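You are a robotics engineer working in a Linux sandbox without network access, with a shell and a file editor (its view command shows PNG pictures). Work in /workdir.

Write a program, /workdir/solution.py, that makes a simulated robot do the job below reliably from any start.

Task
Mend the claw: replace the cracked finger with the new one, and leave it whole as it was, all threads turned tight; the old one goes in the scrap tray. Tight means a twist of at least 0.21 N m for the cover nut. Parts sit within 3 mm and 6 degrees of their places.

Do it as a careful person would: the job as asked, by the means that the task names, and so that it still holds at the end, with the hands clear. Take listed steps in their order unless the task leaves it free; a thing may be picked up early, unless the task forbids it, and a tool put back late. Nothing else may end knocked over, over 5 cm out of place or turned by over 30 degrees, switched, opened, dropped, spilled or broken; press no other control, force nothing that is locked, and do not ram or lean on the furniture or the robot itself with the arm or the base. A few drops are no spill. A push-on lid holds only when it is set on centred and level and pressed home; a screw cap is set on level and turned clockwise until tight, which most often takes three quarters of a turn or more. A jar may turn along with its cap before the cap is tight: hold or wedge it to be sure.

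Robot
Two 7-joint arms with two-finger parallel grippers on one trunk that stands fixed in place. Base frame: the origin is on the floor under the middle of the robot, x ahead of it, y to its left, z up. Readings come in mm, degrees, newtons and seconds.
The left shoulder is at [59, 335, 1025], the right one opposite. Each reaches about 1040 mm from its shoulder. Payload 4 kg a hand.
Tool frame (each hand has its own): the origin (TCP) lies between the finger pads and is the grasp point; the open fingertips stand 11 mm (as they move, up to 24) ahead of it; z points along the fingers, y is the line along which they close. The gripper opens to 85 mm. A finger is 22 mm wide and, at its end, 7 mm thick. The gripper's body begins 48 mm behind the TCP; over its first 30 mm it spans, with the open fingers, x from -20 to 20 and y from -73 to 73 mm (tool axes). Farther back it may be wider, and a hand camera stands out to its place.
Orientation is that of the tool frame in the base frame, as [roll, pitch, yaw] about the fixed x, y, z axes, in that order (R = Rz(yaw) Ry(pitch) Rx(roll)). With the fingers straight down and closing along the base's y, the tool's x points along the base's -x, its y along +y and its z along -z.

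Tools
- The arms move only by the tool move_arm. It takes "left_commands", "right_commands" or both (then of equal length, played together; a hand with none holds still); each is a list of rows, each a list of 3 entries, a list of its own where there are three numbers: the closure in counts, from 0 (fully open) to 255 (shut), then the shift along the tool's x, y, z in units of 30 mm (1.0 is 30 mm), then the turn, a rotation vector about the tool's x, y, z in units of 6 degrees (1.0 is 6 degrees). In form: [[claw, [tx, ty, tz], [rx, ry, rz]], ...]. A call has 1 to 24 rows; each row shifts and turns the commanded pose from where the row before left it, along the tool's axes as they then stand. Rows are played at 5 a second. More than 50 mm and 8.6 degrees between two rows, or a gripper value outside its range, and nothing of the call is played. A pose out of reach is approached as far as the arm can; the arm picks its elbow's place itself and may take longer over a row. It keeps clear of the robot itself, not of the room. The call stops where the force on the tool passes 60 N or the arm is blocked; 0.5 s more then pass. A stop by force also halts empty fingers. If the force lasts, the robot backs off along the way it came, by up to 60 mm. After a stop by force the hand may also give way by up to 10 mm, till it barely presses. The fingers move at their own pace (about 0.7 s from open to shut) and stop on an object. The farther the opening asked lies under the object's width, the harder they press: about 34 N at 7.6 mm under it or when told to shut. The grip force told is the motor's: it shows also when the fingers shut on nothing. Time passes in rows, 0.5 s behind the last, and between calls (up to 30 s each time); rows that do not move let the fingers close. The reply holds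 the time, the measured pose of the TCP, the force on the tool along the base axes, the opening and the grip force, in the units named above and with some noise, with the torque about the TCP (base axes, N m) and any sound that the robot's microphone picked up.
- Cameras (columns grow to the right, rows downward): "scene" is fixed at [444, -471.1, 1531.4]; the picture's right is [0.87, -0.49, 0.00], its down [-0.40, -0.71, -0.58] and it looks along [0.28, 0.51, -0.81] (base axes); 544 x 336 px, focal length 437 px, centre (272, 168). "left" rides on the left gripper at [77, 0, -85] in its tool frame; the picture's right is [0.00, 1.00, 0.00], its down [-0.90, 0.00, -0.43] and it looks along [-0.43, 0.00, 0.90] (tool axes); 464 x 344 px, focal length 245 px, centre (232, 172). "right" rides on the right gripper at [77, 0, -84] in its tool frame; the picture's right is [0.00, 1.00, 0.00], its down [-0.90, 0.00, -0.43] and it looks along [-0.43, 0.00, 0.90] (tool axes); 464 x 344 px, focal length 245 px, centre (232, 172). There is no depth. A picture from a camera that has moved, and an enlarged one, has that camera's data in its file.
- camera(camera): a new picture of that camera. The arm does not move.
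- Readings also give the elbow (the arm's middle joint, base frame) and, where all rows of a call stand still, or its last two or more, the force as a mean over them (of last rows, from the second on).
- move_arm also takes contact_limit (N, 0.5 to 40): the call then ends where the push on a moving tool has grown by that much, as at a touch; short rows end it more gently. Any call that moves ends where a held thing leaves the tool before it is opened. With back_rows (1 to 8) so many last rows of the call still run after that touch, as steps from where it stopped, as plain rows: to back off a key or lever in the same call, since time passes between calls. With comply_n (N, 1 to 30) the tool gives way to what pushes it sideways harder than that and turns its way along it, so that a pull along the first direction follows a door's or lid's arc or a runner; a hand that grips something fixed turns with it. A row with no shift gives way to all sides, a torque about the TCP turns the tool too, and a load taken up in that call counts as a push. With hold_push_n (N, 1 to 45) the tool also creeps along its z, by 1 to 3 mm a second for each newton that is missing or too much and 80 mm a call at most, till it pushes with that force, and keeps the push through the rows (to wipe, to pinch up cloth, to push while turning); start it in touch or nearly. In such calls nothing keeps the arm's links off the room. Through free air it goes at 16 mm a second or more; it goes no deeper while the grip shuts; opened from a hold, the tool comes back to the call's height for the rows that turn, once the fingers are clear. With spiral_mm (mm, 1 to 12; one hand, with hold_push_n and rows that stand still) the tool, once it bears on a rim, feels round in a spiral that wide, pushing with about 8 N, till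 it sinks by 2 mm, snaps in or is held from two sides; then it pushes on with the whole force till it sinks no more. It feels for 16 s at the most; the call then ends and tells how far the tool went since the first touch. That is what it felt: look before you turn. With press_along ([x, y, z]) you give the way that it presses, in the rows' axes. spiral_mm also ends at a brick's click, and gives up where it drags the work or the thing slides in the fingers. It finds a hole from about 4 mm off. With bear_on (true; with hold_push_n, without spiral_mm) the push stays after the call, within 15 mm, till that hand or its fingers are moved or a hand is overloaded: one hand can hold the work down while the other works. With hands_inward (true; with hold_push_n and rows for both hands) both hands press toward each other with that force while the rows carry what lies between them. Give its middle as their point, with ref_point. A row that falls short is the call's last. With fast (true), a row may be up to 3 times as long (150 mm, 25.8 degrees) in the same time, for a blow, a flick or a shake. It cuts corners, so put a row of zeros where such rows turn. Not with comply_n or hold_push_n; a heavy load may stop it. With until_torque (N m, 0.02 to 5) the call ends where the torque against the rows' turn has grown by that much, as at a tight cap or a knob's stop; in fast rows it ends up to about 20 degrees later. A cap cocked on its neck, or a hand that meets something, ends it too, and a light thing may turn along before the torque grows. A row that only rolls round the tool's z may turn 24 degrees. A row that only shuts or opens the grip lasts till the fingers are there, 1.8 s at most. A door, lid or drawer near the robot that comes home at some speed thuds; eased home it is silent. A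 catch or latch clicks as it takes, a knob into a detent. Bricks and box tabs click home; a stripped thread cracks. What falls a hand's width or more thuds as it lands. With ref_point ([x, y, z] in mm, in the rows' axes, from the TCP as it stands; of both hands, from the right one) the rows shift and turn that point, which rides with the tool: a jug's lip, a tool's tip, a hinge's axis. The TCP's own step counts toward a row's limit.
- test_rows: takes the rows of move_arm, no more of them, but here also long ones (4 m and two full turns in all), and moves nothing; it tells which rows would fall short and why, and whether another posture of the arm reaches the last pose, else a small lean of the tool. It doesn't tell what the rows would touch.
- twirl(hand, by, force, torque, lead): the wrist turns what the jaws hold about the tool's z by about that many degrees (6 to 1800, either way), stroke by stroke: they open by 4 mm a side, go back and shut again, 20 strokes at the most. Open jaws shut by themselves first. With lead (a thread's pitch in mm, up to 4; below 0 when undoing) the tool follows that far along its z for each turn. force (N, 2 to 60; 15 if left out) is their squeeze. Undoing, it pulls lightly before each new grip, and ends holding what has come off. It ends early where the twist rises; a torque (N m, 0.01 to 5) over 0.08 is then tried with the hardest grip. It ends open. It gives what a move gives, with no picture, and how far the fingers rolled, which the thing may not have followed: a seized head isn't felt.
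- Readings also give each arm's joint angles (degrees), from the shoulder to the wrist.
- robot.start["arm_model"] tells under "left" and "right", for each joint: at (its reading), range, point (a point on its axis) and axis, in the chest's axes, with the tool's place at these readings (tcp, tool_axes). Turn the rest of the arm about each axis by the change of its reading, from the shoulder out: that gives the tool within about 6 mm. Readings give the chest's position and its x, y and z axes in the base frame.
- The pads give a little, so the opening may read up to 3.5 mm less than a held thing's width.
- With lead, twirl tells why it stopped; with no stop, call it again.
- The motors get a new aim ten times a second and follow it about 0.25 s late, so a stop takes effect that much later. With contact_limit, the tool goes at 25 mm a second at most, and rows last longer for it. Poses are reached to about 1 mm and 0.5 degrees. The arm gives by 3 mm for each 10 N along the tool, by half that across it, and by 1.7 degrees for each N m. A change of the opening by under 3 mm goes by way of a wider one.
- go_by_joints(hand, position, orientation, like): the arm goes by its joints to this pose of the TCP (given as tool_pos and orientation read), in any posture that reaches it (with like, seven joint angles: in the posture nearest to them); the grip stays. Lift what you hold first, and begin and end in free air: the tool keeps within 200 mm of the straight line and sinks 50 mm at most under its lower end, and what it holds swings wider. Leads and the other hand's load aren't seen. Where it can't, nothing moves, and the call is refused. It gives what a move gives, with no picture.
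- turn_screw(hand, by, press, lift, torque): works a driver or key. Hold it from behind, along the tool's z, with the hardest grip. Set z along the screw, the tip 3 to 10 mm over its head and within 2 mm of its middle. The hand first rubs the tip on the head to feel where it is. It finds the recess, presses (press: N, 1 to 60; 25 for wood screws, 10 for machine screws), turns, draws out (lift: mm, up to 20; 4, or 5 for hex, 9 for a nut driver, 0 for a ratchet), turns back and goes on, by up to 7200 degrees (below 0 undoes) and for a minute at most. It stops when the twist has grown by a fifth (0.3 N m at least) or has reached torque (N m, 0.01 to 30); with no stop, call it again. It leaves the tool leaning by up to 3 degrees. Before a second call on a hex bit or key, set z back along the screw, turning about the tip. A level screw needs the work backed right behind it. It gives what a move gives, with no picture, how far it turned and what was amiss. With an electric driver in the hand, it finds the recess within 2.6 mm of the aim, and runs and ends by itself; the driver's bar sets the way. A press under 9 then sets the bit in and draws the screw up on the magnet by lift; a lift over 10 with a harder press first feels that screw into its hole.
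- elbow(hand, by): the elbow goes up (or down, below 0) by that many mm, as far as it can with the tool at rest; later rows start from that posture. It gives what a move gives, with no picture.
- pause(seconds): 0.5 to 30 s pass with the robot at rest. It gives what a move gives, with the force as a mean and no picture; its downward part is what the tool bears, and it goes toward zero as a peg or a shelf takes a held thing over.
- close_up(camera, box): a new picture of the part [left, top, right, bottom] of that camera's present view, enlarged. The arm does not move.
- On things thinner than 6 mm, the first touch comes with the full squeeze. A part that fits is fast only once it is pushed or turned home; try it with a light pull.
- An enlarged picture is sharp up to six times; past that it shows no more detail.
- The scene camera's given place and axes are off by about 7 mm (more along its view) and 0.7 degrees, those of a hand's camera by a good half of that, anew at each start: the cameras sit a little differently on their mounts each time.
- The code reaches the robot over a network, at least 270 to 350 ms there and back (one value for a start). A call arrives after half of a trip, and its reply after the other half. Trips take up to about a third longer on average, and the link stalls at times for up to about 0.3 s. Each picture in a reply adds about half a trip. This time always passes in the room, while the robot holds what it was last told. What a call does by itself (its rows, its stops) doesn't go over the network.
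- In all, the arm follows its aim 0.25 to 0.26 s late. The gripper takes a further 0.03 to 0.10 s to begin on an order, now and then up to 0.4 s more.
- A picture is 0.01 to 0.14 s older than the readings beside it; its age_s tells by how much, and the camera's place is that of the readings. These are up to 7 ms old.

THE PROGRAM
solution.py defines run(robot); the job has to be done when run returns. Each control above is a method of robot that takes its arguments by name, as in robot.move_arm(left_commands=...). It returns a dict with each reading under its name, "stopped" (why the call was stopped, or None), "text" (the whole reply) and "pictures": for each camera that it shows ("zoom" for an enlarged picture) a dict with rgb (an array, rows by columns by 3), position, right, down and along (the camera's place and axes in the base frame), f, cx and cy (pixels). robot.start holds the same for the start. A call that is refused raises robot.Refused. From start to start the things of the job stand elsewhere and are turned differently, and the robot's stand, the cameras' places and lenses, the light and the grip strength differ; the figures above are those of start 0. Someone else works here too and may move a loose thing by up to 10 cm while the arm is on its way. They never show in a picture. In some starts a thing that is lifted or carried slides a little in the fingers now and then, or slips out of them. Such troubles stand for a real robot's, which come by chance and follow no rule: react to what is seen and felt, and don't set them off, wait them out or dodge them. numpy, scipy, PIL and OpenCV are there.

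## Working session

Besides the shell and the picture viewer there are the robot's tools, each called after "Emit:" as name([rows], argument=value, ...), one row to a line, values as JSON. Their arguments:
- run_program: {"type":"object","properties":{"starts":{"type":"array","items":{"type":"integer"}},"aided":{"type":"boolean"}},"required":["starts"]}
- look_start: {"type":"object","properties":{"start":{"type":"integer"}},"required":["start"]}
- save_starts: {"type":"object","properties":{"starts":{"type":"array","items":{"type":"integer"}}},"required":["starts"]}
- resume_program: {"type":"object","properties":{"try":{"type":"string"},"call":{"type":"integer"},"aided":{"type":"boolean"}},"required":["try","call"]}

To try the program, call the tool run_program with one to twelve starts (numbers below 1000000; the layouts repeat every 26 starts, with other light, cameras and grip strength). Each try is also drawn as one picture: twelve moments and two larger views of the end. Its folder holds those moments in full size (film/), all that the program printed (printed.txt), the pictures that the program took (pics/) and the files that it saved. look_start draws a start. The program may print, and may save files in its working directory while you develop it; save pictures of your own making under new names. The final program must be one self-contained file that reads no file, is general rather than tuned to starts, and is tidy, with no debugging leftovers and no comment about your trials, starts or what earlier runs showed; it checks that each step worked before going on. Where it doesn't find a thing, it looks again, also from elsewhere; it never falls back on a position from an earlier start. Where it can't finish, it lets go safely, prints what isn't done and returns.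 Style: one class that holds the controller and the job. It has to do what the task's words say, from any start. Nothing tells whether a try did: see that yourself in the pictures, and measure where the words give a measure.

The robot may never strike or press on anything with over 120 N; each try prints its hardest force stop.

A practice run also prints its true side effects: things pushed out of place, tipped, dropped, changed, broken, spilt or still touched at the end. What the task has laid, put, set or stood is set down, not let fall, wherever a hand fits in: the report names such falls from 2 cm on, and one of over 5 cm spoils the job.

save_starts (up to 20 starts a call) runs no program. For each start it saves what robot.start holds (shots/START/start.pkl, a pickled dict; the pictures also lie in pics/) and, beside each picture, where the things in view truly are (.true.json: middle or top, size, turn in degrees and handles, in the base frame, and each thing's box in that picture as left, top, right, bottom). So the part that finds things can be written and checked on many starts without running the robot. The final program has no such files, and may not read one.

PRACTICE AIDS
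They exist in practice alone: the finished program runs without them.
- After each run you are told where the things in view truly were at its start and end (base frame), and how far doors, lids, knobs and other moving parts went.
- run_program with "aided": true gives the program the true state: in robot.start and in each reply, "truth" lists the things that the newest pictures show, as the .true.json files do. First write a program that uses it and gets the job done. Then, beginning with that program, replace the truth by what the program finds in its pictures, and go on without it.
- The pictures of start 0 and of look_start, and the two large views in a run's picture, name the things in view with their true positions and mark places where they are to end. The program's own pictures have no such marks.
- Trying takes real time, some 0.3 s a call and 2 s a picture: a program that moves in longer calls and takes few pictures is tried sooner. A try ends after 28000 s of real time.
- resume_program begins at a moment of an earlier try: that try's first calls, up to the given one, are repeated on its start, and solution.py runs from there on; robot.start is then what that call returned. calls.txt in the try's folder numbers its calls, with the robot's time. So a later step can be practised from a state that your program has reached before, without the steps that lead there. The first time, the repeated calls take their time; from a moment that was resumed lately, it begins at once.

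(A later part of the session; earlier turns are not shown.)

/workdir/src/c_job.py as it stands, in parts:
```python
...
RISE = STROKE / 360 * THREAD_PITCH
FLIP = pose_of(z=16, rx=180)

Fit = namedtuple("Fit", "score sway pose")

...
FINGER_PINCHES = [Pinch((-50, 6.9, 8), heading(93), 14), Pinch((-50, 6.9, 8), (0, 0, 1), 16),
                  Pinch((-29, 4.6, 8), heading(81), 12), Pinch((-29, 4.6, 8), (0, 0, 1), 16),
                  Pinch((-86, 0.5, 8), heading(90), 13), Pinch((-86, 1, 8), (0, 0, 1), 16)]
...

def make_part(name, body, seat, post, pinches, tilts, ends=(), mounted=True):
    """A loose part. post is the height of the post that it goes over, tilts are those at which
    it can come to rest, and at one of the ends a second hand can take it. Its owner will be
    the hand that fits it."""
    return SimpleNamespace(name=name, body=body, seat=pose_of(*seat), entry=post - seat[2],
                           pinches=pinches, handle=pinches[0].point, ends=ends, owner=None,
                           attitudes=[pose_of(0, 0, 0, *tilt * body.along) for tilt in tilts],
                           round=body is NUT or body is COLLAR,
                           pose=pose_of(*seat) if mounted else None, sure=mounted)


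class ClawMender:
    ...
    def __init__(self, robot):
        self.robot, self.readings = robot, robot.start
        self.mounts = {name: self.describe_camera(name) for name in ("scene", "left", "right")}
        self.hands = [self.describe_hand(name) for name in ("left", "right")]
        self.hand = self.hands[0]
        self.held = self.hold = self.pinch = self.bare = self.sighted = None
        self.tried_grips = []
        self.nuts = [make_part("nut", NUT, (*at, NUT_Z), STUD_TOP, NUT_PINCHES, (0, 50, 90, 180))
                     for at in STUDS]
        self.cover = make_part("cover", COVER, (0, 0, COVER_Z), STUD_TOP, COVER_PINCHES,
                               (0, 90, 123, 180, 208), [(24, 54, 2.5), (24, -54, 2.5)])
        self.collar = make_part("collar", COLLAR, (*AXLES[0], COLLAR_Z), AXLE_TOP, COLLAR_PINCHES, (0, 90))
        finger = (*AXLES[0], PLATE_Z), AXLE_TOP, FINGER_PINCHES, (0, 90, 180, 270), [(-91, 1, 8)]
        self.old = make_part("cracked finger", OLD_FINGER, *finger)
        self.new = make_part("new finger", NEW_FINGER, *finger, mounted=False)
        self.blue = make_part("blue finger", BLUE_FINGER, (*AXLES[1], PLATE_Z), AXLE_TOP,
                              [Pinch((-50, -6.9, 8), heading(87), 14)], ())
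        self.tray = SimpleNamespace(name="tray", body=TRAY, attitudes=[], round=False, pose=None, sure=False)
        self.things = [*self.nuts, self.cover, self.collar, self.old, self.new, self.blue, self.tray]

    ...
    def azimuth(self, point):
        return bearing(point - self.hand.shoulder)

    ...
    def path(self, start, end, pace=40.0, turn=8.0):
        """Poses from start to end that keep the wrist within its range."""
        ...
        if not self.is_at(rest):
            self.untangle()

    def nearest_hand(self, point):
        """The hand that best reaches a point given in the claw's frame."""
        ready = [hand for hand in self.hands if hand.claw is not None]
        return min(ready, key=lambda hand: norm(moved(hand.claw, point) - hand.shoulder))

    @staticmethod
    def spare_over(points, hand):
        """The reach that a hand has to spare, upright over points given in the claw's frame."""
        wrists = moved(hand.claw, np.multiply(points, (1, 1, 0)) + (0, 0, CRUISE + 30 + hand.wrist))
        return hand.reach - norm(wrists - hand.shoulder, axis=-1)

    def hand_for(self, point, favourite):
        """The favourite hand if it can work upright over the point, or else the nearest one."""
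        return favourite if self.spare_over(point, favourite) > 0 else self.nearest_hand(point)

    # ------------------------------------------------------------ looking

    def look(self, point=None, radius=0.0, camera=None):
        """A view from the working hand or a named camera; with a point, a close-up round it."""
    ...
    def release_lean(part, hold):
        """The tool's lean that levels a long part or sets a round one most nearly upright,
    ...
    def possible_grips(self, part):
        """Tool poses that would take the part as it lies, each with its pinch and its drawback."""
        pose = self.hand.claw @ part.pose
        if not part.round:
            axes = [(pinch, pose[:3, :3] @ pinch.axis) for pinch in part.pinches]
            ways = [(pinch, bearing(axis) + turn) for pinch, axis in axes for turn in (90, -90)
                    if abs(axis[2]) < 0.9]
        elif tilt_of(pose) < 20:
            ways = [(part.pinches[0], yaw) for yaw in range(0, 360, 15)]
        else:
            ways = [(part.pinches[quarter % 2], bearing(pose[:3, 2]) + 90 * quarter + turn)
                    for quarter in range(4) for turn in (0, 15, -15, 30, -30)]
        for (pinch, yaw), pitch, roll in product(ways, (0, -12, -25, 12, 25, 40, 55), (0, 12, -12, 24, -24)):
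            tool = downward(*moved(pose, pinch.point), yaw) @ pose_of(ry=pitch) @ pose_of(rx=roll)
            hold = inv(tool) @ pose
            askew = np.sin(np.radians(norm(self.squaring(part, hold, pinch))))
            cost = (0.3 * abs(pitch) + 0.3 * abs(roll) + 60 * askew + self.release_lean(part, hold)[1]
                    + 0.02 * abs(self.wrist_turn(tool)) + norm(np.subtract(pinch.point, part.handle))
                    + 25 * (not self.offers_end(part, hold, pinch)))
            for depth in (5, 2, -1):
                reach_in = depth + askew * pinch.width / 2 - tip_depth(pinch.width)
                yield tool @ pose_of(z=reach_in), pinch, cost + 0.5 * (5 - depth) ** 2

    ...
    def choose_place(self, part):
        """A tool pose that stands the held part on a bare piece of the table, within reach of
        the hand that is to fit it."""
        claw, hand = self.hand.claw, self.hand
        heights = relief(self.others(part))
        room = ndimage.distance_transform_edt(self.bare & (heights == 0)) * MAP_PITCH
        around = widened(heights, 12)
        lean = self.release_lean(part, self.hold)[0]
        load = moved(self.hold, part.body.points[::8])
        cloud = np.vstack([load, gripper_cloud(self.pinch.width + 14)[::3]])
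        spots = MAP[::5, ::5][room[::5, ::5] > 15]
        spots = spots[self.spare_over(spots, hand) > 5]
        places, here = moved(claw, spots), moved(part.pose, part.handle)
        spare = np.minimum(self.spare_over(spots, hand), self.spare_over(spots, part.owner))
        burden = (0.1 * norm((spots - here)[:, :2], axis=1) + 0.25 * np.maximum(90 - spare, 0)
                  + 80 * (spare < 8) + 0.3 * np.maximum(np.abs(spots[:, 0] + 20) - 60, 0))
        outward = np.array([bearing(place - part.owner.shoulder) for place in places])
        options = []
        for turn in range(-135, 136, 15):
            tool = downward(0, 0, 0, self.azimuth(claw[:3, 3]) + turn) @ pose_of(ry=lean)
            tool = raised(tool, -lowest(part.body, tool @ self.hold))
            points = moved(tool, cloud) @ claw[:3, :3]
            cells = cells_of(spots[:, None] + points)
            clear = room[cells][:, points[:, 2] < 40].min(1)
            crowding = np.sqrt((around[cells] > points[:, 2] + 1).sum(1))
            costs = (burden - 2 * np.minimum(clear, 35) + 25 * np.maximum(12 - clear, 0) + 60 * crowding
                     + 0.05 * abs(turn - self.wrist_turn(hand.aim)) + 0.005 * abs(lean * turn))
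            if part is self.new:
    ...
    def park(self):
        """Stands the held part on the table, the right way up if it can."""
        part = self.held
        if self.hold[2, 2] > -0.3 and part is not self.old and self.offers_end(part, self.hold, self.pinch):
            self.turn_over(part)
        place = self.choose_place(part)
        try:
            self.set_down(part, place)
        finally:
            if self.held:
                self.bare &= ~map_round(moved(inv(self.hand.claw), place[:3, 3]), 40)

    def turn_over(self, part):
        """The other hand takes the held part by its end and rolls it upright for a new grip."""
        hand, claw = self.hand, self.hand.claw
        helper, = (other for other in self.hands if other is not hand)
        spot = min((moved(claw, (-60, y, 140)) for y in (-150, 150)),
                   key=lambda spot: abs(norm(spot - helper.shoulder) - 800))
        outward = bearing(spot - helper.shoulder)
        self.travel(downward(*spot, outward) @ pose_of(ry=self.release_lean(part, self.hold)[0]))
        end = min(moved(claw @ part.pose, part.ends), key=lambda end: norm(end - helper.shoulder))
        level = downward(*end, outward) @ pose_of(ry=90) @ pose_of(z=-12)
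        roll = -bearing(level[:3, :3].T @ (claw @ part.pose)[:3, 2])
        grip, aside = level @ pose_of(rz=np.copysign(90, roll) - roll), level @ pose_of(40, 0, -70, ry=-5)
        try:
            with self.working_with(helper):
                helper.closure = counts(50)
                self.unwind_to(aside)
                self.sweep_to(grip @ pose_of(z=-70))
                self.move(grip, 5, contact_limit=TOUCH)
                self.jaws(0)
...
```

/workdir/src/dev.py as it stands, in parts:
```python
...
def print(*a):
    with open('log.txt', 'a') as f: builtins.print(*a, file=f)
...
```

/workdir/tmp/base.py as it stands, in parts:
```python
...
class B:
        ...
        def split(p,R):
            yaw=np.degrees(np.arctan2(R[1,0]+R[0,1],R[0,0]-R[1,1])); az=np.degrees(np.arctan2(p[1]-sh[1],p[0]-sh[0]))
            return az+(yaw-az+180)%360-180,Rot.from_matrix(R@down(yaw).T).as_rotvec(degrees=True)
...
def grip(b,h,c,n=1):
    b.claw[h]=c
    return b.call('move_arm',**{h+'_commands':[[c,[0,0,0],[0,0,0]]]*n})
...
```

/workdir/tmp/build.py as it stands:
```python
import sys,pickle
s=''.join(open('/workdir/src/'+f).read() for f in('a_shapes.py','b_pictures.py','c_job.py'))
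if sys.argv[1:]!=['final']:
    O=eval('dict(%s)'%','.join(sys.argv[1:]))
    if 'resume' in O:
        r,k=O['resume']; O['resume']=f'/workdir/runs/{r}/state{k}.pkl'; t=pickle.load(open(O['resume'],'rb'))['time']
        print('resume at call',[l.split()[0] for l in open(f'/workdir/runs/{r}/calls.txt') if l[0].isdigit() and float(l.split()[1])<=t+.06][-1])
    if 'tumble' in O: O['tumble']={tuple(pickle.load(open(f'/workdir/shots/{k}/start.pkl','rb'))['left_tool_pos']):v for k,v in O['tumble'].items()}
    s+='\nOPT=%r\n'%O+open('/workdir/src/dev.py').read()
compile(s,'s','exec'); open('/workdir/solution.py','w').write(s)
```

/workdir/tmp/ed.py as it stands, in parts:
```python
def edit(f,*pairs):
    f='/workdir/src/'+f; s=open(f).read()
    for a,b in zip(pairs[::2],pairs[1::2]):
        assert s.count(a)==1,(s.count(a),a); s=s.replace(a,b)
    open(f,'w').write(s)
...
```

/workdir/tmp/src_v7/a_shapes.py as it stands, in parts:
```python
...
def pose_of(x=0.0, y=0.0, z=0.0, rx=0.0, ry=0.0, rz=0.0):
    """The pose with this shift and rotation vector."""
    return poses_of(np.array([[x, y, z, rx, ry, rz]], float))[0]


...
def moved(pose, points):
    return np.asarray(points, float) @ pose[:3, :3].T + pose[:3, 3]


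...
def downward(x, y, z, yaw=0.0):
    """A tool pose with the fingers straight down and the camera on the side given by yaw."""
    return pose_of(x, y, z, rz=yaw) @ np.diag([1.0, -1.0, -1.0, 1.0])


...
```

```bash
cd /workdir; R=$(ls -d runs/040*); grep -v "look v\|search" $R/log.txt | sed -e "s/\[\] False//; s/'contact_limit'/cl/; s/  */ /g" | awk '/choose_grip/{k++} k>=1' | cut -c1-170 | head -70
```

```text
 choose_grip l cover t654 -> (151.8 37.7 34.8 y-54.2 t156.0) cpu 0.8 3
 659.1 (142.3 31.0 116.8 y-54.2 t172.2) [-0.3 -1.1 0.9] -0.03 48.9 J [-6. 48. 12. 69. -2. 60. 24.]
 660.5 (143.2 31.1 116.6 y-54.0 t156.3) [-0.5 0.8 1. ] -0.02 48.9 J [ 7. 48. 22. 77. 8. 51. 11.]
 664.9 (149.1 36.4 40.8 y-54.0 t156.3) [-0.1 0. 0.2] 0.03 48.9 [cl] True J [ 6. 55. 22. 79. 8. 42. 9.]
Setback: something is in the way of the cover.
 666.9 (140.3 29.8 66.2 y-54.0 t155.9) [0.8 0.7 0.6] -0.02 48.9 [cl] False J [ 8. 52. 22. 79. 8. 45. 8.]
 669.1 (139.7 28.8 119.7 y-54.0 t155.8) [ 0.3 -0.5 0. ] 0.04 48.9 J [ 8. 48. 22. 77. 9. 51. 10.]
 672.8 (130.2 86.4 228.7 y-120.3 t179.7) [-0.6 -0.3 0.1] 0.0 84.9 J [-24. 40. -9. 64. 6. 77. 91.]
 684.7 (137.2 89.8 196.4 y-75.0 t179.9) [0.9 0.1 0.1] 0.0 84.9 J [-20. 42. 2. 66. -1. 73. 51.]
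 688.5 (137.6 89.8 196.0 y24.8 t179.9) [1.3 0.2 0. ] -0.01 84.9 J [ -8. 43. 26. 66. -18. 74. -38.]
 707.5 (131.1 86.6 177.6 y124.3 t179.9) [0.2 0.4 0.4] -0.01 84.9 J [ 3. 48. 48. 70. -34. 76. -127.]
 examine l cover t708 -> 1.0 (144.1 96.1 9.6 y-144.6 t148.5) w 84.9 TRUE off [0.2 1. 0.5] y 36 t 150
 736.9 (-60.7 -0.6 124.8 y-0.0 t179.7) [-0.4 -0.2 0. ] -0.04 84.9 J [ 12. 33. 18. 98. -12. 50. -35.]
 swing_of l blue finger t737 -> 0.0 (0.0 -20.0 24.0 y0.0 t0.0) w 84.9 TRUE off [-0.9 0.8 0.1] y 0 t 0
 choose_grip l cover t737 -> (94.6 124.7 36.0 y125.7 t168.0) cpu 0.8 2
 743.7 (81.2 113.6 111.2 y117.9 t179.9) [ 0.2 0.7 -0.4] 0.02 48.8 J [ 6. 46. 46. 89. -36. 62. -114.]
 745.1 (91.2 122.2 110.5 y125.8 t168.3) [-0.2 0. 0.4] 0.0 48.8 J [ 16. 47. 54. 94. -34. 51. -125.]
 749.1 (93.9 124.2 34.6 y125.7 t168.3) [ 0.2 -1.2 0.2] 0.05 48.8 [cl] False J [ 12. 53. 48. 97. -40. 42. -121.]
 750.5 (94.1 124.3 35.6 y125.7 t168.2) [-0.1 0.4 1.3] 0.0 4.7 J [ 12. 53. 48. 97. -40. 42. -121.]
 seize w 4.7 of 5 F [-0.1 0.4 1.3]
 753.1 (94.3 124.6 80.3 y125.7 t168.3) [ 0.4 -0.9 -1.4] 0.0 4.7 [cl] False J [ 14. 49. 51. 96. -37. 48. -123.]
 pick l cover t753 -> 0.0 (133.6 88.9 55.4 y-144.7 t101.7) w 4.7 TRUE off [-1.2 -6.2 10.1] y 29 t 102
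 755.1 (94.1 124.3 124.5 y125.7 t168.0) [ 0.7 -0.5 -0.8] 0.0 4.7 J [ 16. 46. 54. 94. -33. 52. -125.]
 758.9 (-22.4 -80.7 136.0 y30.9 t179.7) [ 0.1 -0.3 -0.8] 0.04 4.7 J [ 18. 43. 26. 79. -20. 62. -64.]
 760.8 (-59.8 -151.3 139.0 y-0.8 t179.9) [-0.8 -0.3 -1. ] 0.02 4.7 J [ 20. 46. 18. 70. -14. 66. -45.]
 JOINTS [ 42. 57. -0. 132. 2. -94. 0.] [ 43. 57. 0. 132. 0. -94. 0.]
 771.9 (506.4 89.7 876.0 y81.0 t90.1) [0.3 0.8 0.3] -0.01 50.4 J [ 42. 69. -0. 128. 2. -106. 1.]
 775.5 (552.8 136.3 877.1 y91.8 t90.1) [0.2 0.2 0. ] 0.01 50.4 [cl] False J [ 42. 67. -0. 116. 2. -93. 1.]
 776.9 (552.7 136.3 877.1 y-172.3 t89.7) [0.9 0.8 0.4] 0.03 0.0 J [ 42. 67. -0. 116. 2. -94. 1.]
 778.7 (552.7 136.3 877.1 y-172.5 t89.7) [-0.3 0.3 -0.7] 0.0 49.9 J [ 42. 67. -0. 116. 2. -94. 1.]
 780.5 (505.2 87.4 877.0 y-178.4 t89.7) [-0.4 -1.1 0.2] -0.03 49.9 J [ 42. 69. -0. 128. 2. -107. 1.]
 781.7 (503.8 89.9 918.1 y43.8 t94.9) [ 0.8 -0.1 0.1] -0.01 49.9 J [ 41. 57. -1. 132. 3. -94. 1.]
 JOINTS [ 1. 7. 3. 98. -0. 76. 2.] [-0. 6. 0. 98. 0. 75. 0.]
Setback: the other hand missed the cover.
 792.2 (-59.7 -151.1 139.9 y-0.8 t179.9) [ 0.9 0.5 -1. ] 0.01 4.7 J [ 20. 46. 18. 70. -14. 66. -45.]
 JOINTS [ 42. 57. -0. 132. 2. -94. 1.] [ 43. 57. 0. 132. 0. -94. 0.]
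 802.9 (503.2 89.6 875.7 y164.8 t89.9) [ 0.4 -0.2 -0.1] 0.01 49.9 J [ 42. 69. -0. 128. 2. -107. 1.]
 806.5 (553.9 138.4 877.7 y-163.8 t89.9) [0.7 0.3 0.4] -0.01 49.9 [cl] False J [ 42. 67. -1. 116. 2. -93. 1.]
 808.1 (553.1 139.3 877.5 y-175.1 t89.9) [-1.3 1.8 0.3] 0.12 4.6 J [ 42. 67. -1. 116. 2. -93. 1.]
 809.3 (-59.5 -150.7 140.3 y-0.9 t179.5) [-0.1 0.3 -0.2] 0.02 15.9 J [ 20. 46. 18. 70. -14. 67. -46.]
 811.3 (-59.8 -151.3 205.7 y-0.9 t179.6) [ 1.1 -0.7 -0.8] 0.03 15.9 J [ 20. 43. 19. 64. -13. 76. -47.]
 814.7 (553.2 137.7 877.0 y-45.8 t90.0) [-0.1 0.3 0.1] -0.02 4.6 J [ 18. 75. -33. 115. 14. -89. -58.]
 815.9 (-111.9 -151.3 221.5 y-0.9 t179.8) [-1.1 0.2 0.2] 0.0 15.9 J [ 25. 38. 19. 70. -12. 74. -51.]
 confirm l cover t816 -> 0.0 (-111.3 -129.8 134.9 y-90.9 t0.0) w 15.9 TRUE off [ 5.9 -7.5 -0. ] y -61 t 1
 818.1 (-112.0 -151.6 221.4 y-0.9 t179.9) [-0.3 0.6 -0.5] -0.01 39.8 J [ 25. 38. 19. 69. -12. 74. -51.]
 ! stopped in row 11 (right hand): the held thing left the tool; the commanded pose is now the measured one
 821.4 (-111.8 -152.4 167.1 y-0.9 t179.9) [-0.8 0.4 -0.7] -0.02 39.8 [cl] True J [ 25. 41. 18. 75. -13. 67. -50.]
 822.8 (-111.7 -152.5 167.8 y-0.9 t179.9) [ 0.4 -0.4 0.7] 0.01 0.1 J [ 25. 41. 18. 74. -13. 67. -50.]
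 seize w 0.1 of 12 F [ 0.4 -0.4 0.7]
 824.4 (553.3 137.9 877.3 y-45.8 t89.9) [ 0.6 -0.6 0.3] 0.04 50.3 J [ 18. 75. -33. 115. 14. -89. -58.]
 826.2 (502.7 89.8 878.2 y-45.8 t89.9) [-0.7 0.1 -0.2] 0.02 50.3 J [ 17. 77. -32. 127. 17. -101. -54.]
 829.5 (503.3 88.4 917.5 y46.9 t94.8) [-0.3 -0.2 -0.7] 0.02 50.3 J [ 41. 57. -2. 132. 2. -95. 2.]
 JOINTS [ 3. 6. 5. 98. -0. 76. 2.] [-0. 6. 0. 98. 0. 75. 0.]
Setback: the fingers missed the cover.
Not done: find the claw, the tray and the new finger; take the first nut off; take the second nut off; take the cover off; take the collar off; put the cracked finger in 
```

```bash
cd /workdir && python - <<'E'
import sys; sys.path.insert(0,'tmp')
from ed import *
edit('c_job.py',
'''    @staticmethod
    def offers_end(part, hold, pinch):
        """Whether an end of the held part stands out behind the jaws, for the other hand to take."""
        return any(hold[0, :3] @ np.subtract(end, pinch.point) < -15 for end in part.ends)

''','',
"+ 25 * (not self.offers_end(part, hold, pinch)))","+ 25 * (part.pinches is FINGER_PINCHES and hold[0, 0] < 0))",
"""        if self.hold[2, 2] > -0.3 and part is not self.old and self.offers_end(part, self.hold, self.pinch):
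""","""        tip_is_free = self.hold[0, 0] > 0 and norm(np.subtract(self.pinch.point, FINGER_TIP)) > 25
        if part is self.new and self.hold[2, 2] > -0.3 and tip_is_free:
""",
'''def make_part(name, body, seat, post, pinches, tilts, ends=(), mounted=True):
    """A loose part. post is the height of the post that it goes over, tilts are those at which
    it can come to rest, and at one of the ends a second hand can take it. Its owner will be
    the hand that fits it."""''',
'''def make_part(name, body, seat, post, pinches, tilts, mounted=True):
    """A loose part. post is the height of the post that it goes over, and tilts are those at
    which it can come to rest. Its owner will be the hand that fits it."""''',
"handle=pinches[0].point, ends=ends, owner=None,","handle=pinches[0].point, owner=None,",
"(0, 90, 123, 180, 208), [(24, 54, 2.5), (24, -54, 2.5)])","(0, 90, 123, 180, 208))",
"(0, 90, 180, 270), [(-91, 1, 8)]","(0, 90, 180, 270)",
"FLIP = pose_of(z=16, rx=180)\n","FLIP = pose_of(z=16, rx=180)\nFINGER_TIP = (-91, 1, 8)\n",
'''"""The other hand takes the held part by its end and rolls it upright for a new grip."""''',
'''"""The other hand takes the held finger by its tip and rolls it upright for a new grip."""''',
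"""        end = min(moved(claw @ part.pose, part.ends), key=lambda end: norm(end - helper.shoulder))
        level = downward(*end, outward) @ pose_of(ry=90) @ pose_of(z=-12)
""","""        level = downward(*moved(claw @ part.pose, FINGER_TIP), outward) @ pose_of(ry=90) @ pose_of(z=-12)
""",
'''the hand that is to fit it."""
        claw, hand''','''the hand that is to fit it. A cover on edge is tilted, so that it settles on its flat side."""
        claw, hand''',
"""        lean = self.release_lean(part, self.hold)[0]
        load""","""        lean = self.release_lean(part, self.hold)[0]
        tilt = -30 * round(self.hold[1, 2]) * (part is self.cover)
        load""",
"self.azimuth(claw[:3, 3]) + turn) @ pose_of(ry=lean)","self.azimuth(claw[:3, 3]) + turn) @ pose_of(rx=tilt) @ pose_of(ry=lean)")
E
python tmp/build.py err=6 "resume=('030_start5',99)" "fixnow='cover'" tries=6
```

```text
resume at call 203
```

Emit:
resume_program(try="030_start5", call=203, aided=true)

```text
start 5: the program ran to its end; ended at 921 s after 83 calls; force stops 0; side effects: gr cover is still touched; picture: runs/041_start5/film.png
truly, at the start (base frame, mm): blue finger middle [551.0, 329.0, 772.0], turned -45.0 degrees; new finger middle [351.0, 629.0, 748.0], turned 28.0 degrees; claw cover middle [579.0, 381.0, 807.0], turned -45.0 degrees; cover nut middle [549.0, 430.0, 809.0], turned -45.0 degrees; cover nut middle [628.0, 351.0, 809.0], turned -45.0 degrees; cracked finger middle [528.0, 355.0, 772.0], turned -45.0 degrees; scrap top [748.0, 239.0, 744.0], turned -45.0 degrees; leaflet middle [689.0, 625.0, 873.0], turned -44.0 degrees
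truly, at the end (base frame, mm): pinion middle [580.0, 411.0, 772.0], turned -30.0 degrees; blue finger middle [551.0, 329.0, 772.0], turned -45.0 degrees; new finger middle [351.0, 629.0, 748.0], turned 28.0 degrees; brass collar middle [556.0, 386.0, 788.0], turned -45.0 degrees; brass collar middle [584.0, 358.0, 788.0], turned -45.0 degrees; claw cover middle [425.0, 495.0, 795.0], turned -100.0 degrees; cover nut middle [451.0, 420.0, 748.0], turned -18.0 degrees; cover nut middle [585.0, 244.0, 748.0], turned -48.0 degrees; cracked finger middle [528.0, 355.0, 772.0], turned -45.0 degrees; scrap top [748.0, 239.0, 744.0], turned -45.0 degrees; leaflet middle [690.0, 626.0, 873.0], turned -44.0 degrees; scrap tray middle [748.0, 239.0, 752.0], turned -45.0 degrees
```

```bash
cd /workdir; R=$(ls -d runs/041*); grep -v "look v\|search" $R/log.txt | sed -e "s/\[\] False//; s/'contact_limit'/cl/; s/  */ /g" | cut -c1-170 | head -70
```

```text
 examine l cover t624 -> 1.0 (144.2 96.0 9.9 y-144.8 t151.3) w 84.5 TRUE off [-0. 0.9 0.9] y 36 t 150
 swing_of l blue finger t653 -> -0.5 (0.0 -20.0 24.0 y-0.5 t0.0) w 84.5 TRUE off [-0.6 0.5 0.1] y 0 t 0
 choose_grip l cover t653 -> (151.7 37.5 35.0 y-53.8 t156.0) cpu 0.8 3
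Setback: something is in the way of the cover.
 examine l cover t706 -> 1.0 (144.1 96.3 9.1 y-144.6 t148.3) w 84.9 TRUE off [0.2 0.9 0.9] y 36 t 150
 swing_of l blue finger t735 -> 0.0 (0.0 -20.0 24.0 y0.0 t0.0) w 84.9 TRUE off [-0.9 0.8 0.1] y 0 t 0
 choose_grip l cover t735 -> (152.1 38.1 35.1 y125.8 t156.0) cpu 0.9 3
Setback: something is in the way of the cover.
 examine l cover t800 -> 1.0 (144.2 96.2 9.9 y-144.9 t150.4) w 85.0 TRUE off [0.2 0.8 0.7] y 36 t 150
 swing_of l blue finger t835 -> 0.0 (0.0 -20.0 24.0 y0.0 t0.0) w 85.0 TRUE off [-0.9 0.8 0.1] y 0 t 0
 choose_grip l cover t835 -> (94.6 124.9 35.4 y-54.2 t168.0) cpu 0.9 2
 seize w 5.1 of 5 F [0. 0.8 2.1]
 pick l cover t850 -> 0.0 (132.6 89.5 55.4 y-146.5 t102.0) w 5.1 TRUE off [-1.1 -4.9 9.2] y 30 t 102
 choose_place l cover t850 -> (40.0 190.0 37.1 y-176.4 t150.0) cpu 0.6
 set_down l cover t870 (-10.8 196.3 6.9 y-86.1 t60.2) w 15.7 TRUE off [ 3.6 -9.4 -13.1] y -55 t 0
 examine l cover t890 -> 1.0 (-23.0 199.6 0.0 y-55.2 t0.0) w 84.8 TRUE off [-0.1 0.8 -0.2] y -55 t 0
 choose_grip l cover t890 -> (-10.5 181.6 32.4 y34.8 t180.0) cpu 0.1 0
 confirm l cover t910 -> 1.0 (-23.3 199.6 0.0 y-55.2 t0.0) w 84.8 TRUE off [ 0.1 1. -0.2] y -55 t 0
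 choose_grip l cover t910 -> (-10.7 181.6 32.4 y34.8 t180.0) cpu 0.1 0
 confirm l cover t918 -> 1.0 (-22.8 200.2 0.0 y-54.9 t0.0) w 12.0 TRUE off [0.1 1.1 0.8] y -55 t 0
 pick l cover t921 -> 1.0 (-22.2 200.0 44.8 y-55.0 t0.1) w 12.0 TRUE off [-0.4 0.9 0. ] y -55 t 0
 FIXED
Not done: find the claw, the tray and the new finger; take the first nut off; take the second nut off; take the cover off; take the collar off; put the cracked finger in 
```

```bash
cd /workdir; python tmp/build.py final && awk 'length>110' solution.py; python -m pyflakes solution.py 2>&1 | head; cp -r src tmp/src_v8; cp solution.py tmp/final_v8.py
```

```text
python3.13: No module named pyflakes
```

Emit:
run_program(starts=[116,117,118,119,120,121,122,123,124,126,128,138], aided=false)

```text
start 116: the program ran to its end; ended at 485 s after 198 calls; force stops 0; side effects: none; picture: runs/042_start116/film.png
truly, at the start (base frame, mm): blue finger middle [622.0, 42.0, 772.0], turned -90.0 degrees; new finger middle [721.0, 206.0, 748.0], turned 58.0 degrees; brass collar middle [666.0, 80.0, 788.0], turned -90.0 degrees; brass collar middle [666.0, 40.0, 788.0], turned -90.0 degrees; claw cover middle [679.0, 60.0, 807.0], turned -90.0 degrees; cover nut middle [692.0, 116.0, 809.0], turned -90.0 degrees; cover nut middle [692.0, 4.0, 809.0], turned -90.0 degrees; cracked finger middle [624.0, 77.0, 772.0], turned -90.0 degrees; scrap top [698.0, -160.0, 744.0], turned -90.0 degrees; door lever middle [389.0, 622.0, 1021.0], turned to -0.0 degrees (shut 0.0, open 40.0); scrap tray middle [698.0, -160.0, 752.0], turned -90.0 degrees
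truly, at the end (base frame, mm): pinion middle [701.0, 80.0, 772.0], turned -75.0 degrees; blue finger middle [622.0, 42.0, 772.0], turned -90.0 degrees; new finger middle [721.0, 206.0, 748.0], turned 58.0 degrees; claw cover middle [679.0, 60.0, 807.0], turned -90.0 degrees; cover nut middle [597.0, 169.0, 748.0], turned -75.0 degrees; cover nut middle [574.0, -31.0, 748.0], turned 169.0 degrees; cracked finger middle [624.0, 77.0, 772.0], turned -90.0 degrees; scrap top [698.0, -160.0, 744.0], turned -90.0 degrees; door lever middle [389.0, 622.0, 1021.0], turned to -0.0 degrees (shut 0.0, open 40.0); door middle [100.0, 622.0, 999.0], turned to -0.0 degrees (shut 0.0, open 100.0)
truly, parts that move: door lever turns from 0 (shut) to 40 (open) degrees: -0 at the start, -0 to -0 on the way, -0 at the end; door turns from 0 (shut) to 100 (open) degrees: 0 at the start, 0 to 0 on the way, -0 at the end
Setback: the arm did not get where it was sent.
Setback: the arm did not get where it was sent.
Setback: the arm did not get where it was sent.
Setback: the arm did not get where it was sent.
Setback: the arm did not get where it was sent.
Setback: the arm did not get where it was sent.
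Setback: the arm did not get where it was sent.
Setback: the arm did not get where it was sent.
Not done: take the cover off; take the collar off; put the cracked finger in the tray; fit the new finger; put the collar back; put the cover back; tighten the second nut; tighten the first nut; check the new finger; check the blue finger; check the tray.

start 117: the program ran to its end; ended at 1112 s after 472 calls; force stops 0; side effects: none; picture: runs/042_start117/film.png
truly, at the start (base frame, mm): blue finger middle [622.0, -58.0, 772.0], turned -90.0 degrees; new finger middle [676.0, 172.0, 748.0], turned 51.0 degrees; brass collar middle [666.0, -20.0, 788.0], turned -90.0 degrees; claw cover middle [679.0, -40.0, 807.0], turned -90.0 degrees; cover nut middle [692.0, 16.0, 809.0], turned -90.0 degrees; cover nut middle [692.0, -96.0, 809.0], turned -90.0 degrees; cracked finger middle [624.0, -23.0, 772.0], turned -90.0 degrees; scrap top [698.0, -260.0, 744.0], turned -90.0 degrees; scrap tray middle [698.0, -260.0, 752.0], turned -90.0 degrees; door lever middle [389.0, 522.0, 1021.0], turned to -0.0 degrees (shut 0.0, open 40.0); purple t-shirt middle [662.0, -504.0, 764.0], its own corners (two of the hem, then the upper outer ends) [[594.0, -515.0, 741.0], [619.0, -512.0, 742.0], [695.0, -549.0, 741.0], [587.0, -395.0, 741.0]], the middle of its top edge [708.0, -454.0, 742.0], 20% lying open
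truly, at the end (base frame, mm): pinion middle [701.0, -20.0, 772.0], turned -75.0 degrees; blue finger middle [622.0, -58.0, 772.0], turned -90.0 degrees; new finger middle [624.0, -23.0, 772.0], turned -91.0 degrees; claw cover middle [679.0, -41.0, 807.0], turned -90.0 degrees; cover nut middle [692.0, 16.0, 809.0], turned -74.0 degrees; cover nut middle [692.0, -96.0, 809.0], turned 124.0 degrees; cracked finger middle [699.0, -260.0, 752.0], turned -93.0 degrees; scrap top [698.0, -260.0, 744.0], turned -90.0 degrees; door lever middle [389.0, 522.0, 1021.0], turned to -0.0 degrees (shut 0.0, open 40.0); door middle [100.0, 522.0, 999.0], turned to 0.0 degrees (shut 0.0, open 100.0)
truly, parts that move: door lever turns from 0 (shut) to 40 (open) degrees: -0 at the start, -0 to -0 on the way, -0 at the end; door turns from 0 (shut) to 100 (open) degrees: 0 at the start, 0 to 0 on the way, 0 at the end
Setback: the fingers missed the nut.
Setback: the nut slipped out of the fingers.
The claw is mended.

start 118: the program ran to its end; ended at 906 s after 407 calls; force stops 0; side effects: none; picture: runs/042_start118/film.png
truly, at the start (base frame, mm): blue finger middle [587.0, 435.0, 772.0], turned -45.0 degrees; new finger middle [543.0, 655.0, 748.0], turned -110.0 degrees; brass collar middle [591.0, 492.0, 788.0], turned -45.0 degrees; brass collar middle [619.0, 464.0, 788.0], turned -45.0 degrees; claw cover middle [614.0, 487.0, 807.0], turned -45.0 degrees; cover nut middle [584.0, 536.0, 809.0], turned -45.0 degrees; cover nut middle [663.0, 457.0, 809.0], turned -45.0 degrees; cracked finger middle [563.0, 461.0, 772.0], turned -45.0 degrees; scrap top [734.0, 399.0, 744.0], turned -27.0 degrees; scrap tray middle [734.0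, 399.0, 752.0], turned -27.0 degrees; leaflet middle [832.0, 737.0, 873.0], turned -62.0 degrees
truly, at the end (base frame, mm): pinion middle [616.0, 517.0, 772.0], turned -30.0 degrees; blue finger middle [587.0, 434.0, 772.0], turned -45.0 degrees; new finger middle [563.0, 460.0, 772.0], turned -45.0 degrees; brass collar middle [591.0, 492.0, 788.0], turned -135.0 degrees; brass collar middle [619.0, 464.0, 788.0], turned -45.0 degrees; claw cover middle [614.0, 488.0, 807.0], turned -45.0 degrees; cover nut middle [584.0, 536.0, 809.0], turned -34.0 degrees; cover nut middle [663.0, 457.0, 809.0], turned -30.0 degrees; cracked finger middle [734.0, 401.0, 752.0], turned -31.0 degrees; scrap top [734.0, 399.0, 744.0], turned -27.0 degrees; door lever middle [12.0, 679.0, 1021.0], turned to -0.0 degrees (shut 0.0, open 40.0)
truly, parts that move: door lever turns from 0 (shut) to 40 (open) degrees: -0 at the start, -0 to -0 on the way, -0 at the end
Setback: the new finger slipped out of the fingers.
The claw is mended.

start 119: the program ran to its end; ended at 977 s after 437 calls; force stops 0; side effects: none; picture: runs/042_start119/film.png
truly, at the start (base frame, mm): blue finger middle [622.0, -58.0, 772.0], turned -90.0 degrees; new finger middle [669.0, 278.0, 748.0], turned 99.0 degrees; brass collar middle [666.0, -20.0, 788.0], turned -90.0 degrees; brass collar middle [666.0, -60.0, 788.0], turned -90.0 degrees; claw cover middle [679.0, -40.0, 807.0], turned -90.0 degrees; cover nut middle [692.0, 16.0, 809.0], turned -90.0 degrees; cover nut middle [692.0, -96.0, 809.0], turned -90.0 degrees; cracked finger middle [624.0, -23.0, 772.0], turned -90.0 degrees; scrap top [698.0, -260.0, 744.0], turned -90.0 degrees; scrap tray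 middle [698.0, -260.0, 752.0], turned -90.0 degrees; door lever middle [389.0, 522.0, 1021.0], turned to -0.0 degrees (shut 0.0, open 40.0); purple t-shirt middle [662.0, -504.0, 764.0], its own corners (two of the hem, then the upper outer ends) [[594.0, -515.0, 741.0], [619.0, -512.0, 742.0], [695.0, -549.0, 741.0], [587.0, -395.0, 741.0]], the middle of its top edge [708.0, -454.0, 742.0], 20% lying open
truly, at the end (base frame, mm): pinion middle [701.0, -20.0, 772.0], turned -75.0 degrees; blue finger middle [622.0, -58.0, 772.0], turned -90.0 degrees; new finger middle [624.0, -23.0, 772.0], turned -90.0 degrees; claw cover middle [679.0, -40.0, 807.0], turned -90.0 degrees; cover nut middle [692.0, 16.0, 809.0], turned -74.0 degrees; cover nut middle [692.0, -96.0, 809.0], turned 142.0 degrees; cracked finger middle [698.0, -259.0, 752.0], turned -93.0 degrees; scrap top [698.0, -260.0, 744.0], turned -90.0 degrees; door lever middle [389.0, 522.0, 1021.0], turned to -0.0 degrees (shut 0.0, open 40.0); door middle [100.0, 522.0, 999.0], turned to 0.0 degrees (shut 0.0, open 100.0)
truly, parts that move: door lever turns from 0 (shut) to 40 (open) degrees: -0 at the start, -0 to -0 on the way, -0 at the end; door turns from 0 (shut) to 100 (open) degrees: 0 at the start, 0 to 0 on the way, 0 at the end
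The claw is mended.

start 120: the program ran to its end; ended at 886 s after 387 calls; force stops 0; side effects: none; picture: runs/042_start120/film.png
truly, at the start (base frame, mm): blue finger middle [622.0, 399.0, 772.0], turned -45.0 degrees; new finger middle [465.0, 505.0, 748.0], turned -91.0 degrees; brass collar middle [626.0, 457.0, 788.0], turned -45.0 degrees; claw cover middle [650.0, 452.0, 807.0], turned -45.0 degrees; cover nut middle [619.0, 501.0, 809.0], turned -45.0 degrees; cover nut middle [699.0, 421.0, 809.0], turned -45.0 degrees; cracked finger middle [599.0, 425.0, 772.0], turned -45.0 degrees; scrap top [819.0, 310.0, 744.0], turned -45.0 degrees; door lever middle [47.0, 644.0, 1021.0], turned to -0.0 degrees (shut 0.0, open 40.0); leaflet middle [753.0, 738.0, 873.0], turned -48.0 degrees
truly, at the end (base frame, mm): blue finger middle [622.0, 400.0, 772.0], turned -45.0 degrees; new finger middle [599.0, 425.0, 772.0], turned -45.0 degrees; claw cover middle [650.0, 452.0, 807.0], turned -45.0 degrees; cover nut middle [619.0, 501.0, 809.0], turned -101.0 degrees; cover nut middle [699.0, 421.0, 809.0], turned -52.0 degrees; cracked finger middle [776.0, 289.0, 752.0], turned -48.0 degrees; scrap top [819.0, 310.0, 744.0], turned -45.0 degrees; door lever middle [47.0, 644.0, 1021.0], turned to -0.0 degrees (shut 0.0, open 40.0); door middle [-157.0, 440.0, 999.0], turned to 0.0 degrees (shut 0.0, open 100.0)
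truly, parts that move: door lever turns from 0 (shut) to 40 (open) degrees: -0 at the start, -0 to -0 on the way, -0 at the end; door turns from 0 (shut) to 100 (open) degrees: 0 at the start, 0 to 0 on the way, 0 at the end
Setback: the fingers missed the cover.
The claw is mended.

start 121: the program ran to its end; ended at 836 s after 377 calls; force stops 0; side effects: none; picture: runs/042_start121/film.png
truly, at the start (base frame, mm): blue finger middle [551.0, 400.0, 772.0], turned -45.0 degrees; new finger middle [414.0, 509.0, 748.0], turned 125.0 degrees; brass collar middle [584.0, 429.0, 788.0], turned -45.0 degrees; claw cover middle [579.0, 452.0, 807.0], turned -45.0 degrees; cover nut middle [549.0, 501.0, 809.0], turned -45.0 degrees; cover nut middle [628.0, 422.0, 809.0], turned -45.0 degrees; cracked finger middle [528.0, 425.0, 772.0], turned -45.0 degrees; scrap top [748.0, 310.0, 744.0], turned -45.0 degrees
truly, at the end (base frame, mm): pinion middle [580.0, 482.0, 772.0], turned -30.0 degrees; blue finger middle [551.0, 400.0, 772.0], turned -45.0 degrees; new finger middle [528.0, 425.0, 772.0], turned -45.0 degrees; brass collar middle [584.0, 429.0, 788.0], turned -45.0 degrees; claw cover middle [579.0, 453.0, 807.0], turned -45.0 degrees; cover nut middle [549.0, 501.0, 809.0], turned -64.0 degrees; cover nut middle [628.0, 422.0, 809.0], turned -61.0 degrees; cracked finger middle [748.0, 311.0, 752.0], turned -47.0 degrees; scrap top [748.0, 310.0, 744.0], turned -45.0 degrees; door lever middle [-24.0, 644.0, 1021.0], turned to -0.0 degrees (shut 0.0, open 40.0)
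truly, parts that move: door lever turns from 0 (shut) to 40 (open) degrees: -0 at the start, -0 to -0 on the way, -0 at the end
The claw is mended.

start 122: the program ran to its end; ended at 851 s after 375 calls; force stops 0; side effects: none; picture: runs/042_start122/film.png
truly, at the start (base frame, mm): blue finger middle [587.0, 435.0, 772.0], turned -45.0 degrees; new finger middle [467.0, 511.0, 748.0], turned -60.0 degrees; brass collar middle [591.0, 492.0, 788.0], turned -45.0 degrees; brass collar middle [619.0, 464.0, 788.0], turned -45.0 degrees; claw cover middle [614.0, 487.0, 807.0], turned -45.0 degrees; cover nut middle [584.0, 536.0, 809.0], turned -45.0 degrees; cover nut middle [663.0, 457.0, 809.0], turned -45.0 degrees; cracked finger middle [563.0, 461.0, 772.0], turned -45.0 degrees; scrap top [730.0, 399.0, 744.0], turned 152.0 degrees; door lever middle [12.0, 679.0, 1021.0], turned to -0.0 degrees (shut 0.0, open 40.0)
truly, at the end (base frame, mm): pinion middle [616.0, 517.0, 772.0], turned -30.0 degrees; blue finger middle [587.0, 435.0, 772.0], turned -45.0 degrees; new finger middle [564.0, 461.0, 772.0], turned -45.0 degrees; brass collar middle [619.0, 464.0, 788.0], turned -45.0 degrees; claw cover middle [614.0, 487.0, 807.0], turned -45.0 degrees; cover nut middle [584.0, 536.0, 809.0], turned -130.0 degrees; cover nut middle [663.0, 457.0, 809.0], turned -36.0 degrees; cracked finger middle [730.0, 400.0, 752.0], turned -31.0 degrees; scrap top [730.0, 399.0, 744.0], turned 152.0 degrees; door lever middle [12.0, 679.0, 1021.0], turned to -0.0 degrees (shut 0.0, open 40.0)
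truly, parts that move: door lever turns from 0 (shut) to 40 (open) degrees: -0 at the start, -0 to -0 on the way, -0 at the end
Setback: the fingers missed the nut.
The claw is mended.

start 123: the program ran to its end; ended at 831 s after 373 calls; force stops 0; side effects: none; picture: runs/042_start123/film.png
truly, at the start (base frame, mm): blue finger middle [551.0, 329.0, 772.0], turned -45.0 degrees; new finger middle [485.0, 505.0, 748.0], turned 175.0 degrees; claw cover middle [579.0, 381.0, 807.0], turned -45.0 degrees; cover nut middle [549.0, 430.0, 809.0], turned -45.0 degrees; cover nut middle [628.0, 351.0, 809.0], turned -45.0 degrees; cracked finger middle [528.0, 355.0, 772.0], turned -45.0 degrees; scrap top [634.0, 259.0, 744.0], turned 126.0 degrees; door lever middle [-24.0, 573.0, 1021.0], turned to -0.0 degrees (shut 0.0, open 40.0)
truly, at the end (base frame, mm): pinion middle [581.0, 411.0, 772.0], turned -30.0 degrees; blue finger middle [551.0, 328.0, 772.0], turned -45.0 degrees; new finger middle [528.0, 354.0, 772.0], turned -45.0 degrees; claw cover middle [579.0, 381.0, 807.0], turned -45.0 degrees; cover nut middle [549.0, 430.0, 809.0], turned -22.0 degrees; cover nut middle [628.0, 351.0, 809.0], turned -135.0 degrees; cracked finger middle [633.0, 259.0, 752.0], turned -59.0 degrees; scrap top [634.0, 259.0, 744.0], turned 126.0 degrees; door lever middle [-24.0, 573.0, 1021.0], turned to -0.0 degrees (shut 0.0, open 40.0)
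truly, parts that move: door lever turns from 0 (shut) to 40 (open) degrees: -0 at the start, -0 to -0 on the way, -0 at the end
The claw is mended.

start 124: the program ran to its end; ended at 920 s after 401 calls; force stops 0; side effects: none; picture: runs/042_start124/film.png
truly, at the start (base frame, mm): blue finger middle [622.0, -58.0, 772.0], turned -90.0 degrees; new finger middle [650.0, 134.0, 748.0], turned -174.0 degrees; brass collar middle [666.0, -20.0, 788.0], turned -90.0 degrees; brass collar middle [666.0, -60.0, 788.0], turned -90.0 degrees; claw cover middle [679.0, -40.0, 807.0], turned -90.0 degrees; cover nut middle [692.0, 16.0, 809.0], turned -90.0 degrees; cover nut middle [692.0, -96.0, 809.0], turned -90.0 degrees; cracked finger middle [624.0, -23.0, 772.0], turned -90.0 degrees; scrap top [698.0, -260.0, 744.0], turned -90.0 degrees; scrap tray middle [698.0, -260.0, 752.0], turned -90.0 degrees; purple t-shirt middle [662.0, -504.0, 764.0], its own corners (two of the hem, then the upper outer ends) [[594.0, -515.0, 741.0], [619.0, -512.0, 742.0], [695.0, -549.0, 741.0], [587.0, -395.0, 741.0]], the middle of its top edge [708.0, -454.0, 742.0], 20% lying open
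truly, at the end (base frame, mm): pinion middle [701.0, -20.0, 772.0], turned -76.0 degrees; blue finger middle [622.0, -58.0, 772.0], turned -91.0 degrees; new finger middle [624.0, -23.0, 772.0], turned -90.0 degrees; claw cover middle [679.0, -41.0, 807.0], turned -90.0 degrees; cover nut middle [692.0, 16.0, 809.0], turned -129.0 degrees; cover nut middle [692.0, -96.0, 809.0], turned 150.0 degrees; cracked finger middle [700.0, -260.0, 752.0], turned -92.0 degrees; scrap top [698.0, -260.0, 744.0], turned -90.0 degrees; door lever middle [389.0, 522.0, 1021.0], turned to -0.0 degrees (shut 0.0, open 40.0); door middle [100.0, 522.0, 999.0], turned to 0.0 degrees (shut 0.0, open 100.0)
truly, parts that move: door turns from 0 (shut) to 100 (open) degrees: 0 at the start, 0 to 0 on the way, 0 at the end; door lever turns from 0 (shut) to 40 (open) degrees: -0 at the start, -0 to -0 on the way, -0 at the end
The claw is mended.

start 126: the program ran to its end; ended at 825 s after 357 calls; force stops 0; side effects: none; picture: runs/042_start126/film.png
truly, at the start (base frame, mm): blue finger middle [399.0, -551.0, 772.0], turned -135.0 degrees; new finger middle [614.0, -467.0, 748.0], turned -20.0 degrees; claw cover middle [452.0, -579.0, 807.0], turned -135.0 degrees; cover nut middle [501.0, -549.0, 809.0], turned -135.0 degrees; cover nut middle [421.0, -628.0, 809.0], turned -135.0 degrees; cracked finger middle [425.0, -528.0, 772.0], turned -135.0 degrees; scrap top [386.0, -692.0, 744.0], turned 44.0 degrees; door lever middle [644.0, 24.0, 1021.0], turned to -0.0 degrees (shut 0.0, open 40.0); door middle [440.0, 228.0, 999.0], turned to 0.0 degrees (shut 0.0, open 100.0); scrap tray middle [386.0, -692.0, 752.0], turned 44.0 degrees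; leaflet middle [683.0, -794.0, 873.0], turned -125.0 degrees
truly, at the end (base frame, mm): blue finger middle [399.0, -551.0, 772.0], turned -135.0 degrees; new finger middle [426.0, -528.0, 772.0], turned -136.0 degrees; claw cover middle [452.0, -580.0, 807.0], turned -135.0 degrees; cover nut middle [501.0, -549.0, 809.0], turned 160.0 degrees; cover nut middle [421.0, -628.0, 809.0], turned -135.0 degrees; cracked finger middle [386.0, -690.0, 752.0], turned -141.0 degrees; scrap top [386.0, -692.0, 744.0], turned 44.0 degrees; door middle [440.0, 228.0, 999.0], turned to 0.0 degrees (shut 0.0, open 100.0); scrap tray middle [386.0, -692.0, 752.0], turned 44.0 degrees; door lever middle [644.0, 24.0, 1021.0], turned to -0.0 degrees (shut 0.0, open 40.0)
truly, parts that move: door lever turns from 0 (shut) to 40 (open) degrees: -0 at the start, -0 to -0 on the way, -0 at the end; door turns from 0 (shut) to 100 (open) degrees: 0 at the start, 0 to 0 on the way, 0 at the end
The claw is mended.

start 128: the program ran to its end; ended at 966 s after 442 calls; force stops 0; side effects: none; picture: runs/042_start128/film.png
truly, at the start (base frame, mm): blue finger middle [622.0, -58.0, 772.0], turned -90.0 degrees; new finger middle [827.0, 242.0, 748.0], turned -133.0 degrees; brass collar middle [666.0, -20.0, 788.0], turned -90.0 degrees; brass collar middle [666.0, -60.0, 788.0], turned -90.0 degrees; claw cover middle [679.0, -40.0, 807.0], turned -90.0 degrees; cover nut middle [692.0, 16.0, 809.0], turned -90.0 degrees; cover nut middle [692.0, -96.0, 809.0], turned -90.0 degrees; cracked finger middle [624.0, -23.0, 772.0], turned -90.0 degrees; scrap top [698.0, -260.0, 744.0], turned -90.0 degrees; door lever middle [389.0, 522.0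, 1021.0], turned to -0.0 degrees (shut 0.0, open 40.0)
truly, at the end (base frame, mm): blue finger middle [622.0, -58.0, 772.0], turned -90.0 degrees; new finger middle [624.0, -23.0, 772.0], turned -90.0 degrees; brass collar middle [666.0, -20.0, 788.0], turned -167.0 degrees; claw cover middle [679.0, -40.0, 807.0], turned -90.0 degrees; cover nut middle [692.0, 16.0, 809.0], turned -74.0 degrees; cover nut middle [692.0, -96.0, 809.0], turned 123.0 degrees; cracked finger middle [698.0, -259.0, 752.0], turned -94.0 degrees; scrap top [698.0, -260.0, 744.0], turned -90.0 degrees; door lever middle [389.0, 522.0, 1021.0], turned to -0.0 degrees (shut 0.0, open 40.0); door middle [100.0, 522.0, 999.0], turned to 0.0 degrees (shut 0.0, open 100.0)
truly, parts that move: door lever turns from 0 (shut) to 40 (open) degrees: -0 at the start, -0 to -0 on the way, -0 at the end; door turns from 0 (shut) to 100 (open) degrees: 0 at the start, 0 to 0 on the way, 0 at the end
The claw is mended.

start 138: the program ran to its end; ended at 1028 s after 437 calls; force stops 0; side effects: none; picture: runs/042_start138/film.png
truly, at the start (base frame, mm): blue finger middle [622.0, -8.0, 772.0], turned -90.0 degrees; new finger middle [821.0, -21.0, 748.0], turned 37.0 degrees; brass collar middle [666.0, 30.0, 788.0], turned -90.0 degrees; brass collar middle [666.0, -10.0, 788.0], turned -90.0 degrees; claw cover middle [679.0, 10.0, 807.0], turned -90.0 degrees; cover nut middle [692.0, 66.0, 809.0], turned -90.0 degrees; cover nut middle [692.0, -46.0, 809.0], turned -90.0 degrees; cracked finger middle [624.0, 27.0, 772.0], turned -90.0 degrees; scrap top [698.0, -210.0, 744.0], turned -90.0 degrees; scrap tray middle [698.0, -210.0, 752.0], turned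 -90.0 degrees; door lever middle [389.0, 572.0, 1021.0], turned to -0.0 degrees (shut 0.0, open 40.0)
truly, at the end (base frame, mm): pinion middle [701.0, 30.0, 772.0], turned -75.0 degrees; blue finger middle [622.0, -8.0, 772.0], turned -90.0 degrees; new finger middle [624.0, 27.0, 772.0], turned -89.0 degrees; brass collar middle [666.0, 29.0, 788.0], turned -164.0 degrees; brass collar middle [666.0, -10.0, 788.0], turned -90.0 degrees; claw cover middle [679.0, 9.0, 807.0], turned -90.0 degrees; cover nut middle [692.0, 66.0, 809.0], turned -75.0 degrees; cover nut middle [692.0, -46.0, 809.0], turned 137.0 degrees; cracked finger middle [699.0, -209.0, 752.0], turned -95.0 degrees; scrap top [698.0, -210.0, 744.0], turned -90.0 degrees; door middle [100.0, 572.0, 999.0], turned to 0.0 degrees (shut 0.0, open 100.0)
truly, parts that move: door lever turns from 0 (shut) to 40 (open) degrees: -0 at the start, -0 to -0 on the way, -0 at the end; door turns from 0 (shut) to 100 (open) degrees: 0 at the start, 0 to 0 on the way, 0 at the end
The claw is mended.
```

```bash
cd /workdir; sed -n 128,165p runs/042_start116/calls.txt | awk '{printf "%s@%s:%s ", $1,$2,substr($4,1,4)}'; cat > solution.py <<'E'
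def run(robot):
    print("\n".join(l for l in robot.start["text"].split("\n") if not any(k in l for k in ("torque","grasp","chest","contact"))))
E
```

```text
128@324.0:move 129@325.4:move 130@331.6:move 131@333.0:move 132@334.2:move 133@340.4:move 134@341.4:move 135@342.6:move 136@348.8:move 137@350.4:move 138@351.5:move 139@355.9:move 140@360.7:move 141@361.9:move 142@363.5:move 143@366.4:move 144@369.6:move 145@371.0:move 146@372.6:move 147@374.1:move 148@375.1:move 149@378.5:go_b 150@381.6:elbo 151@382.8:move 152@384.2:move 153@386.2:move 154@387.2:move 155@388.2:move 156@391.6:go_b 157@396.1:elbo 158@397.6:move 159@400.4:move 160@401.6:move 161@402.6:move 162@406.1:go_b 163@409.7:elbo 164@411.1:move 165@413.6:move 
```

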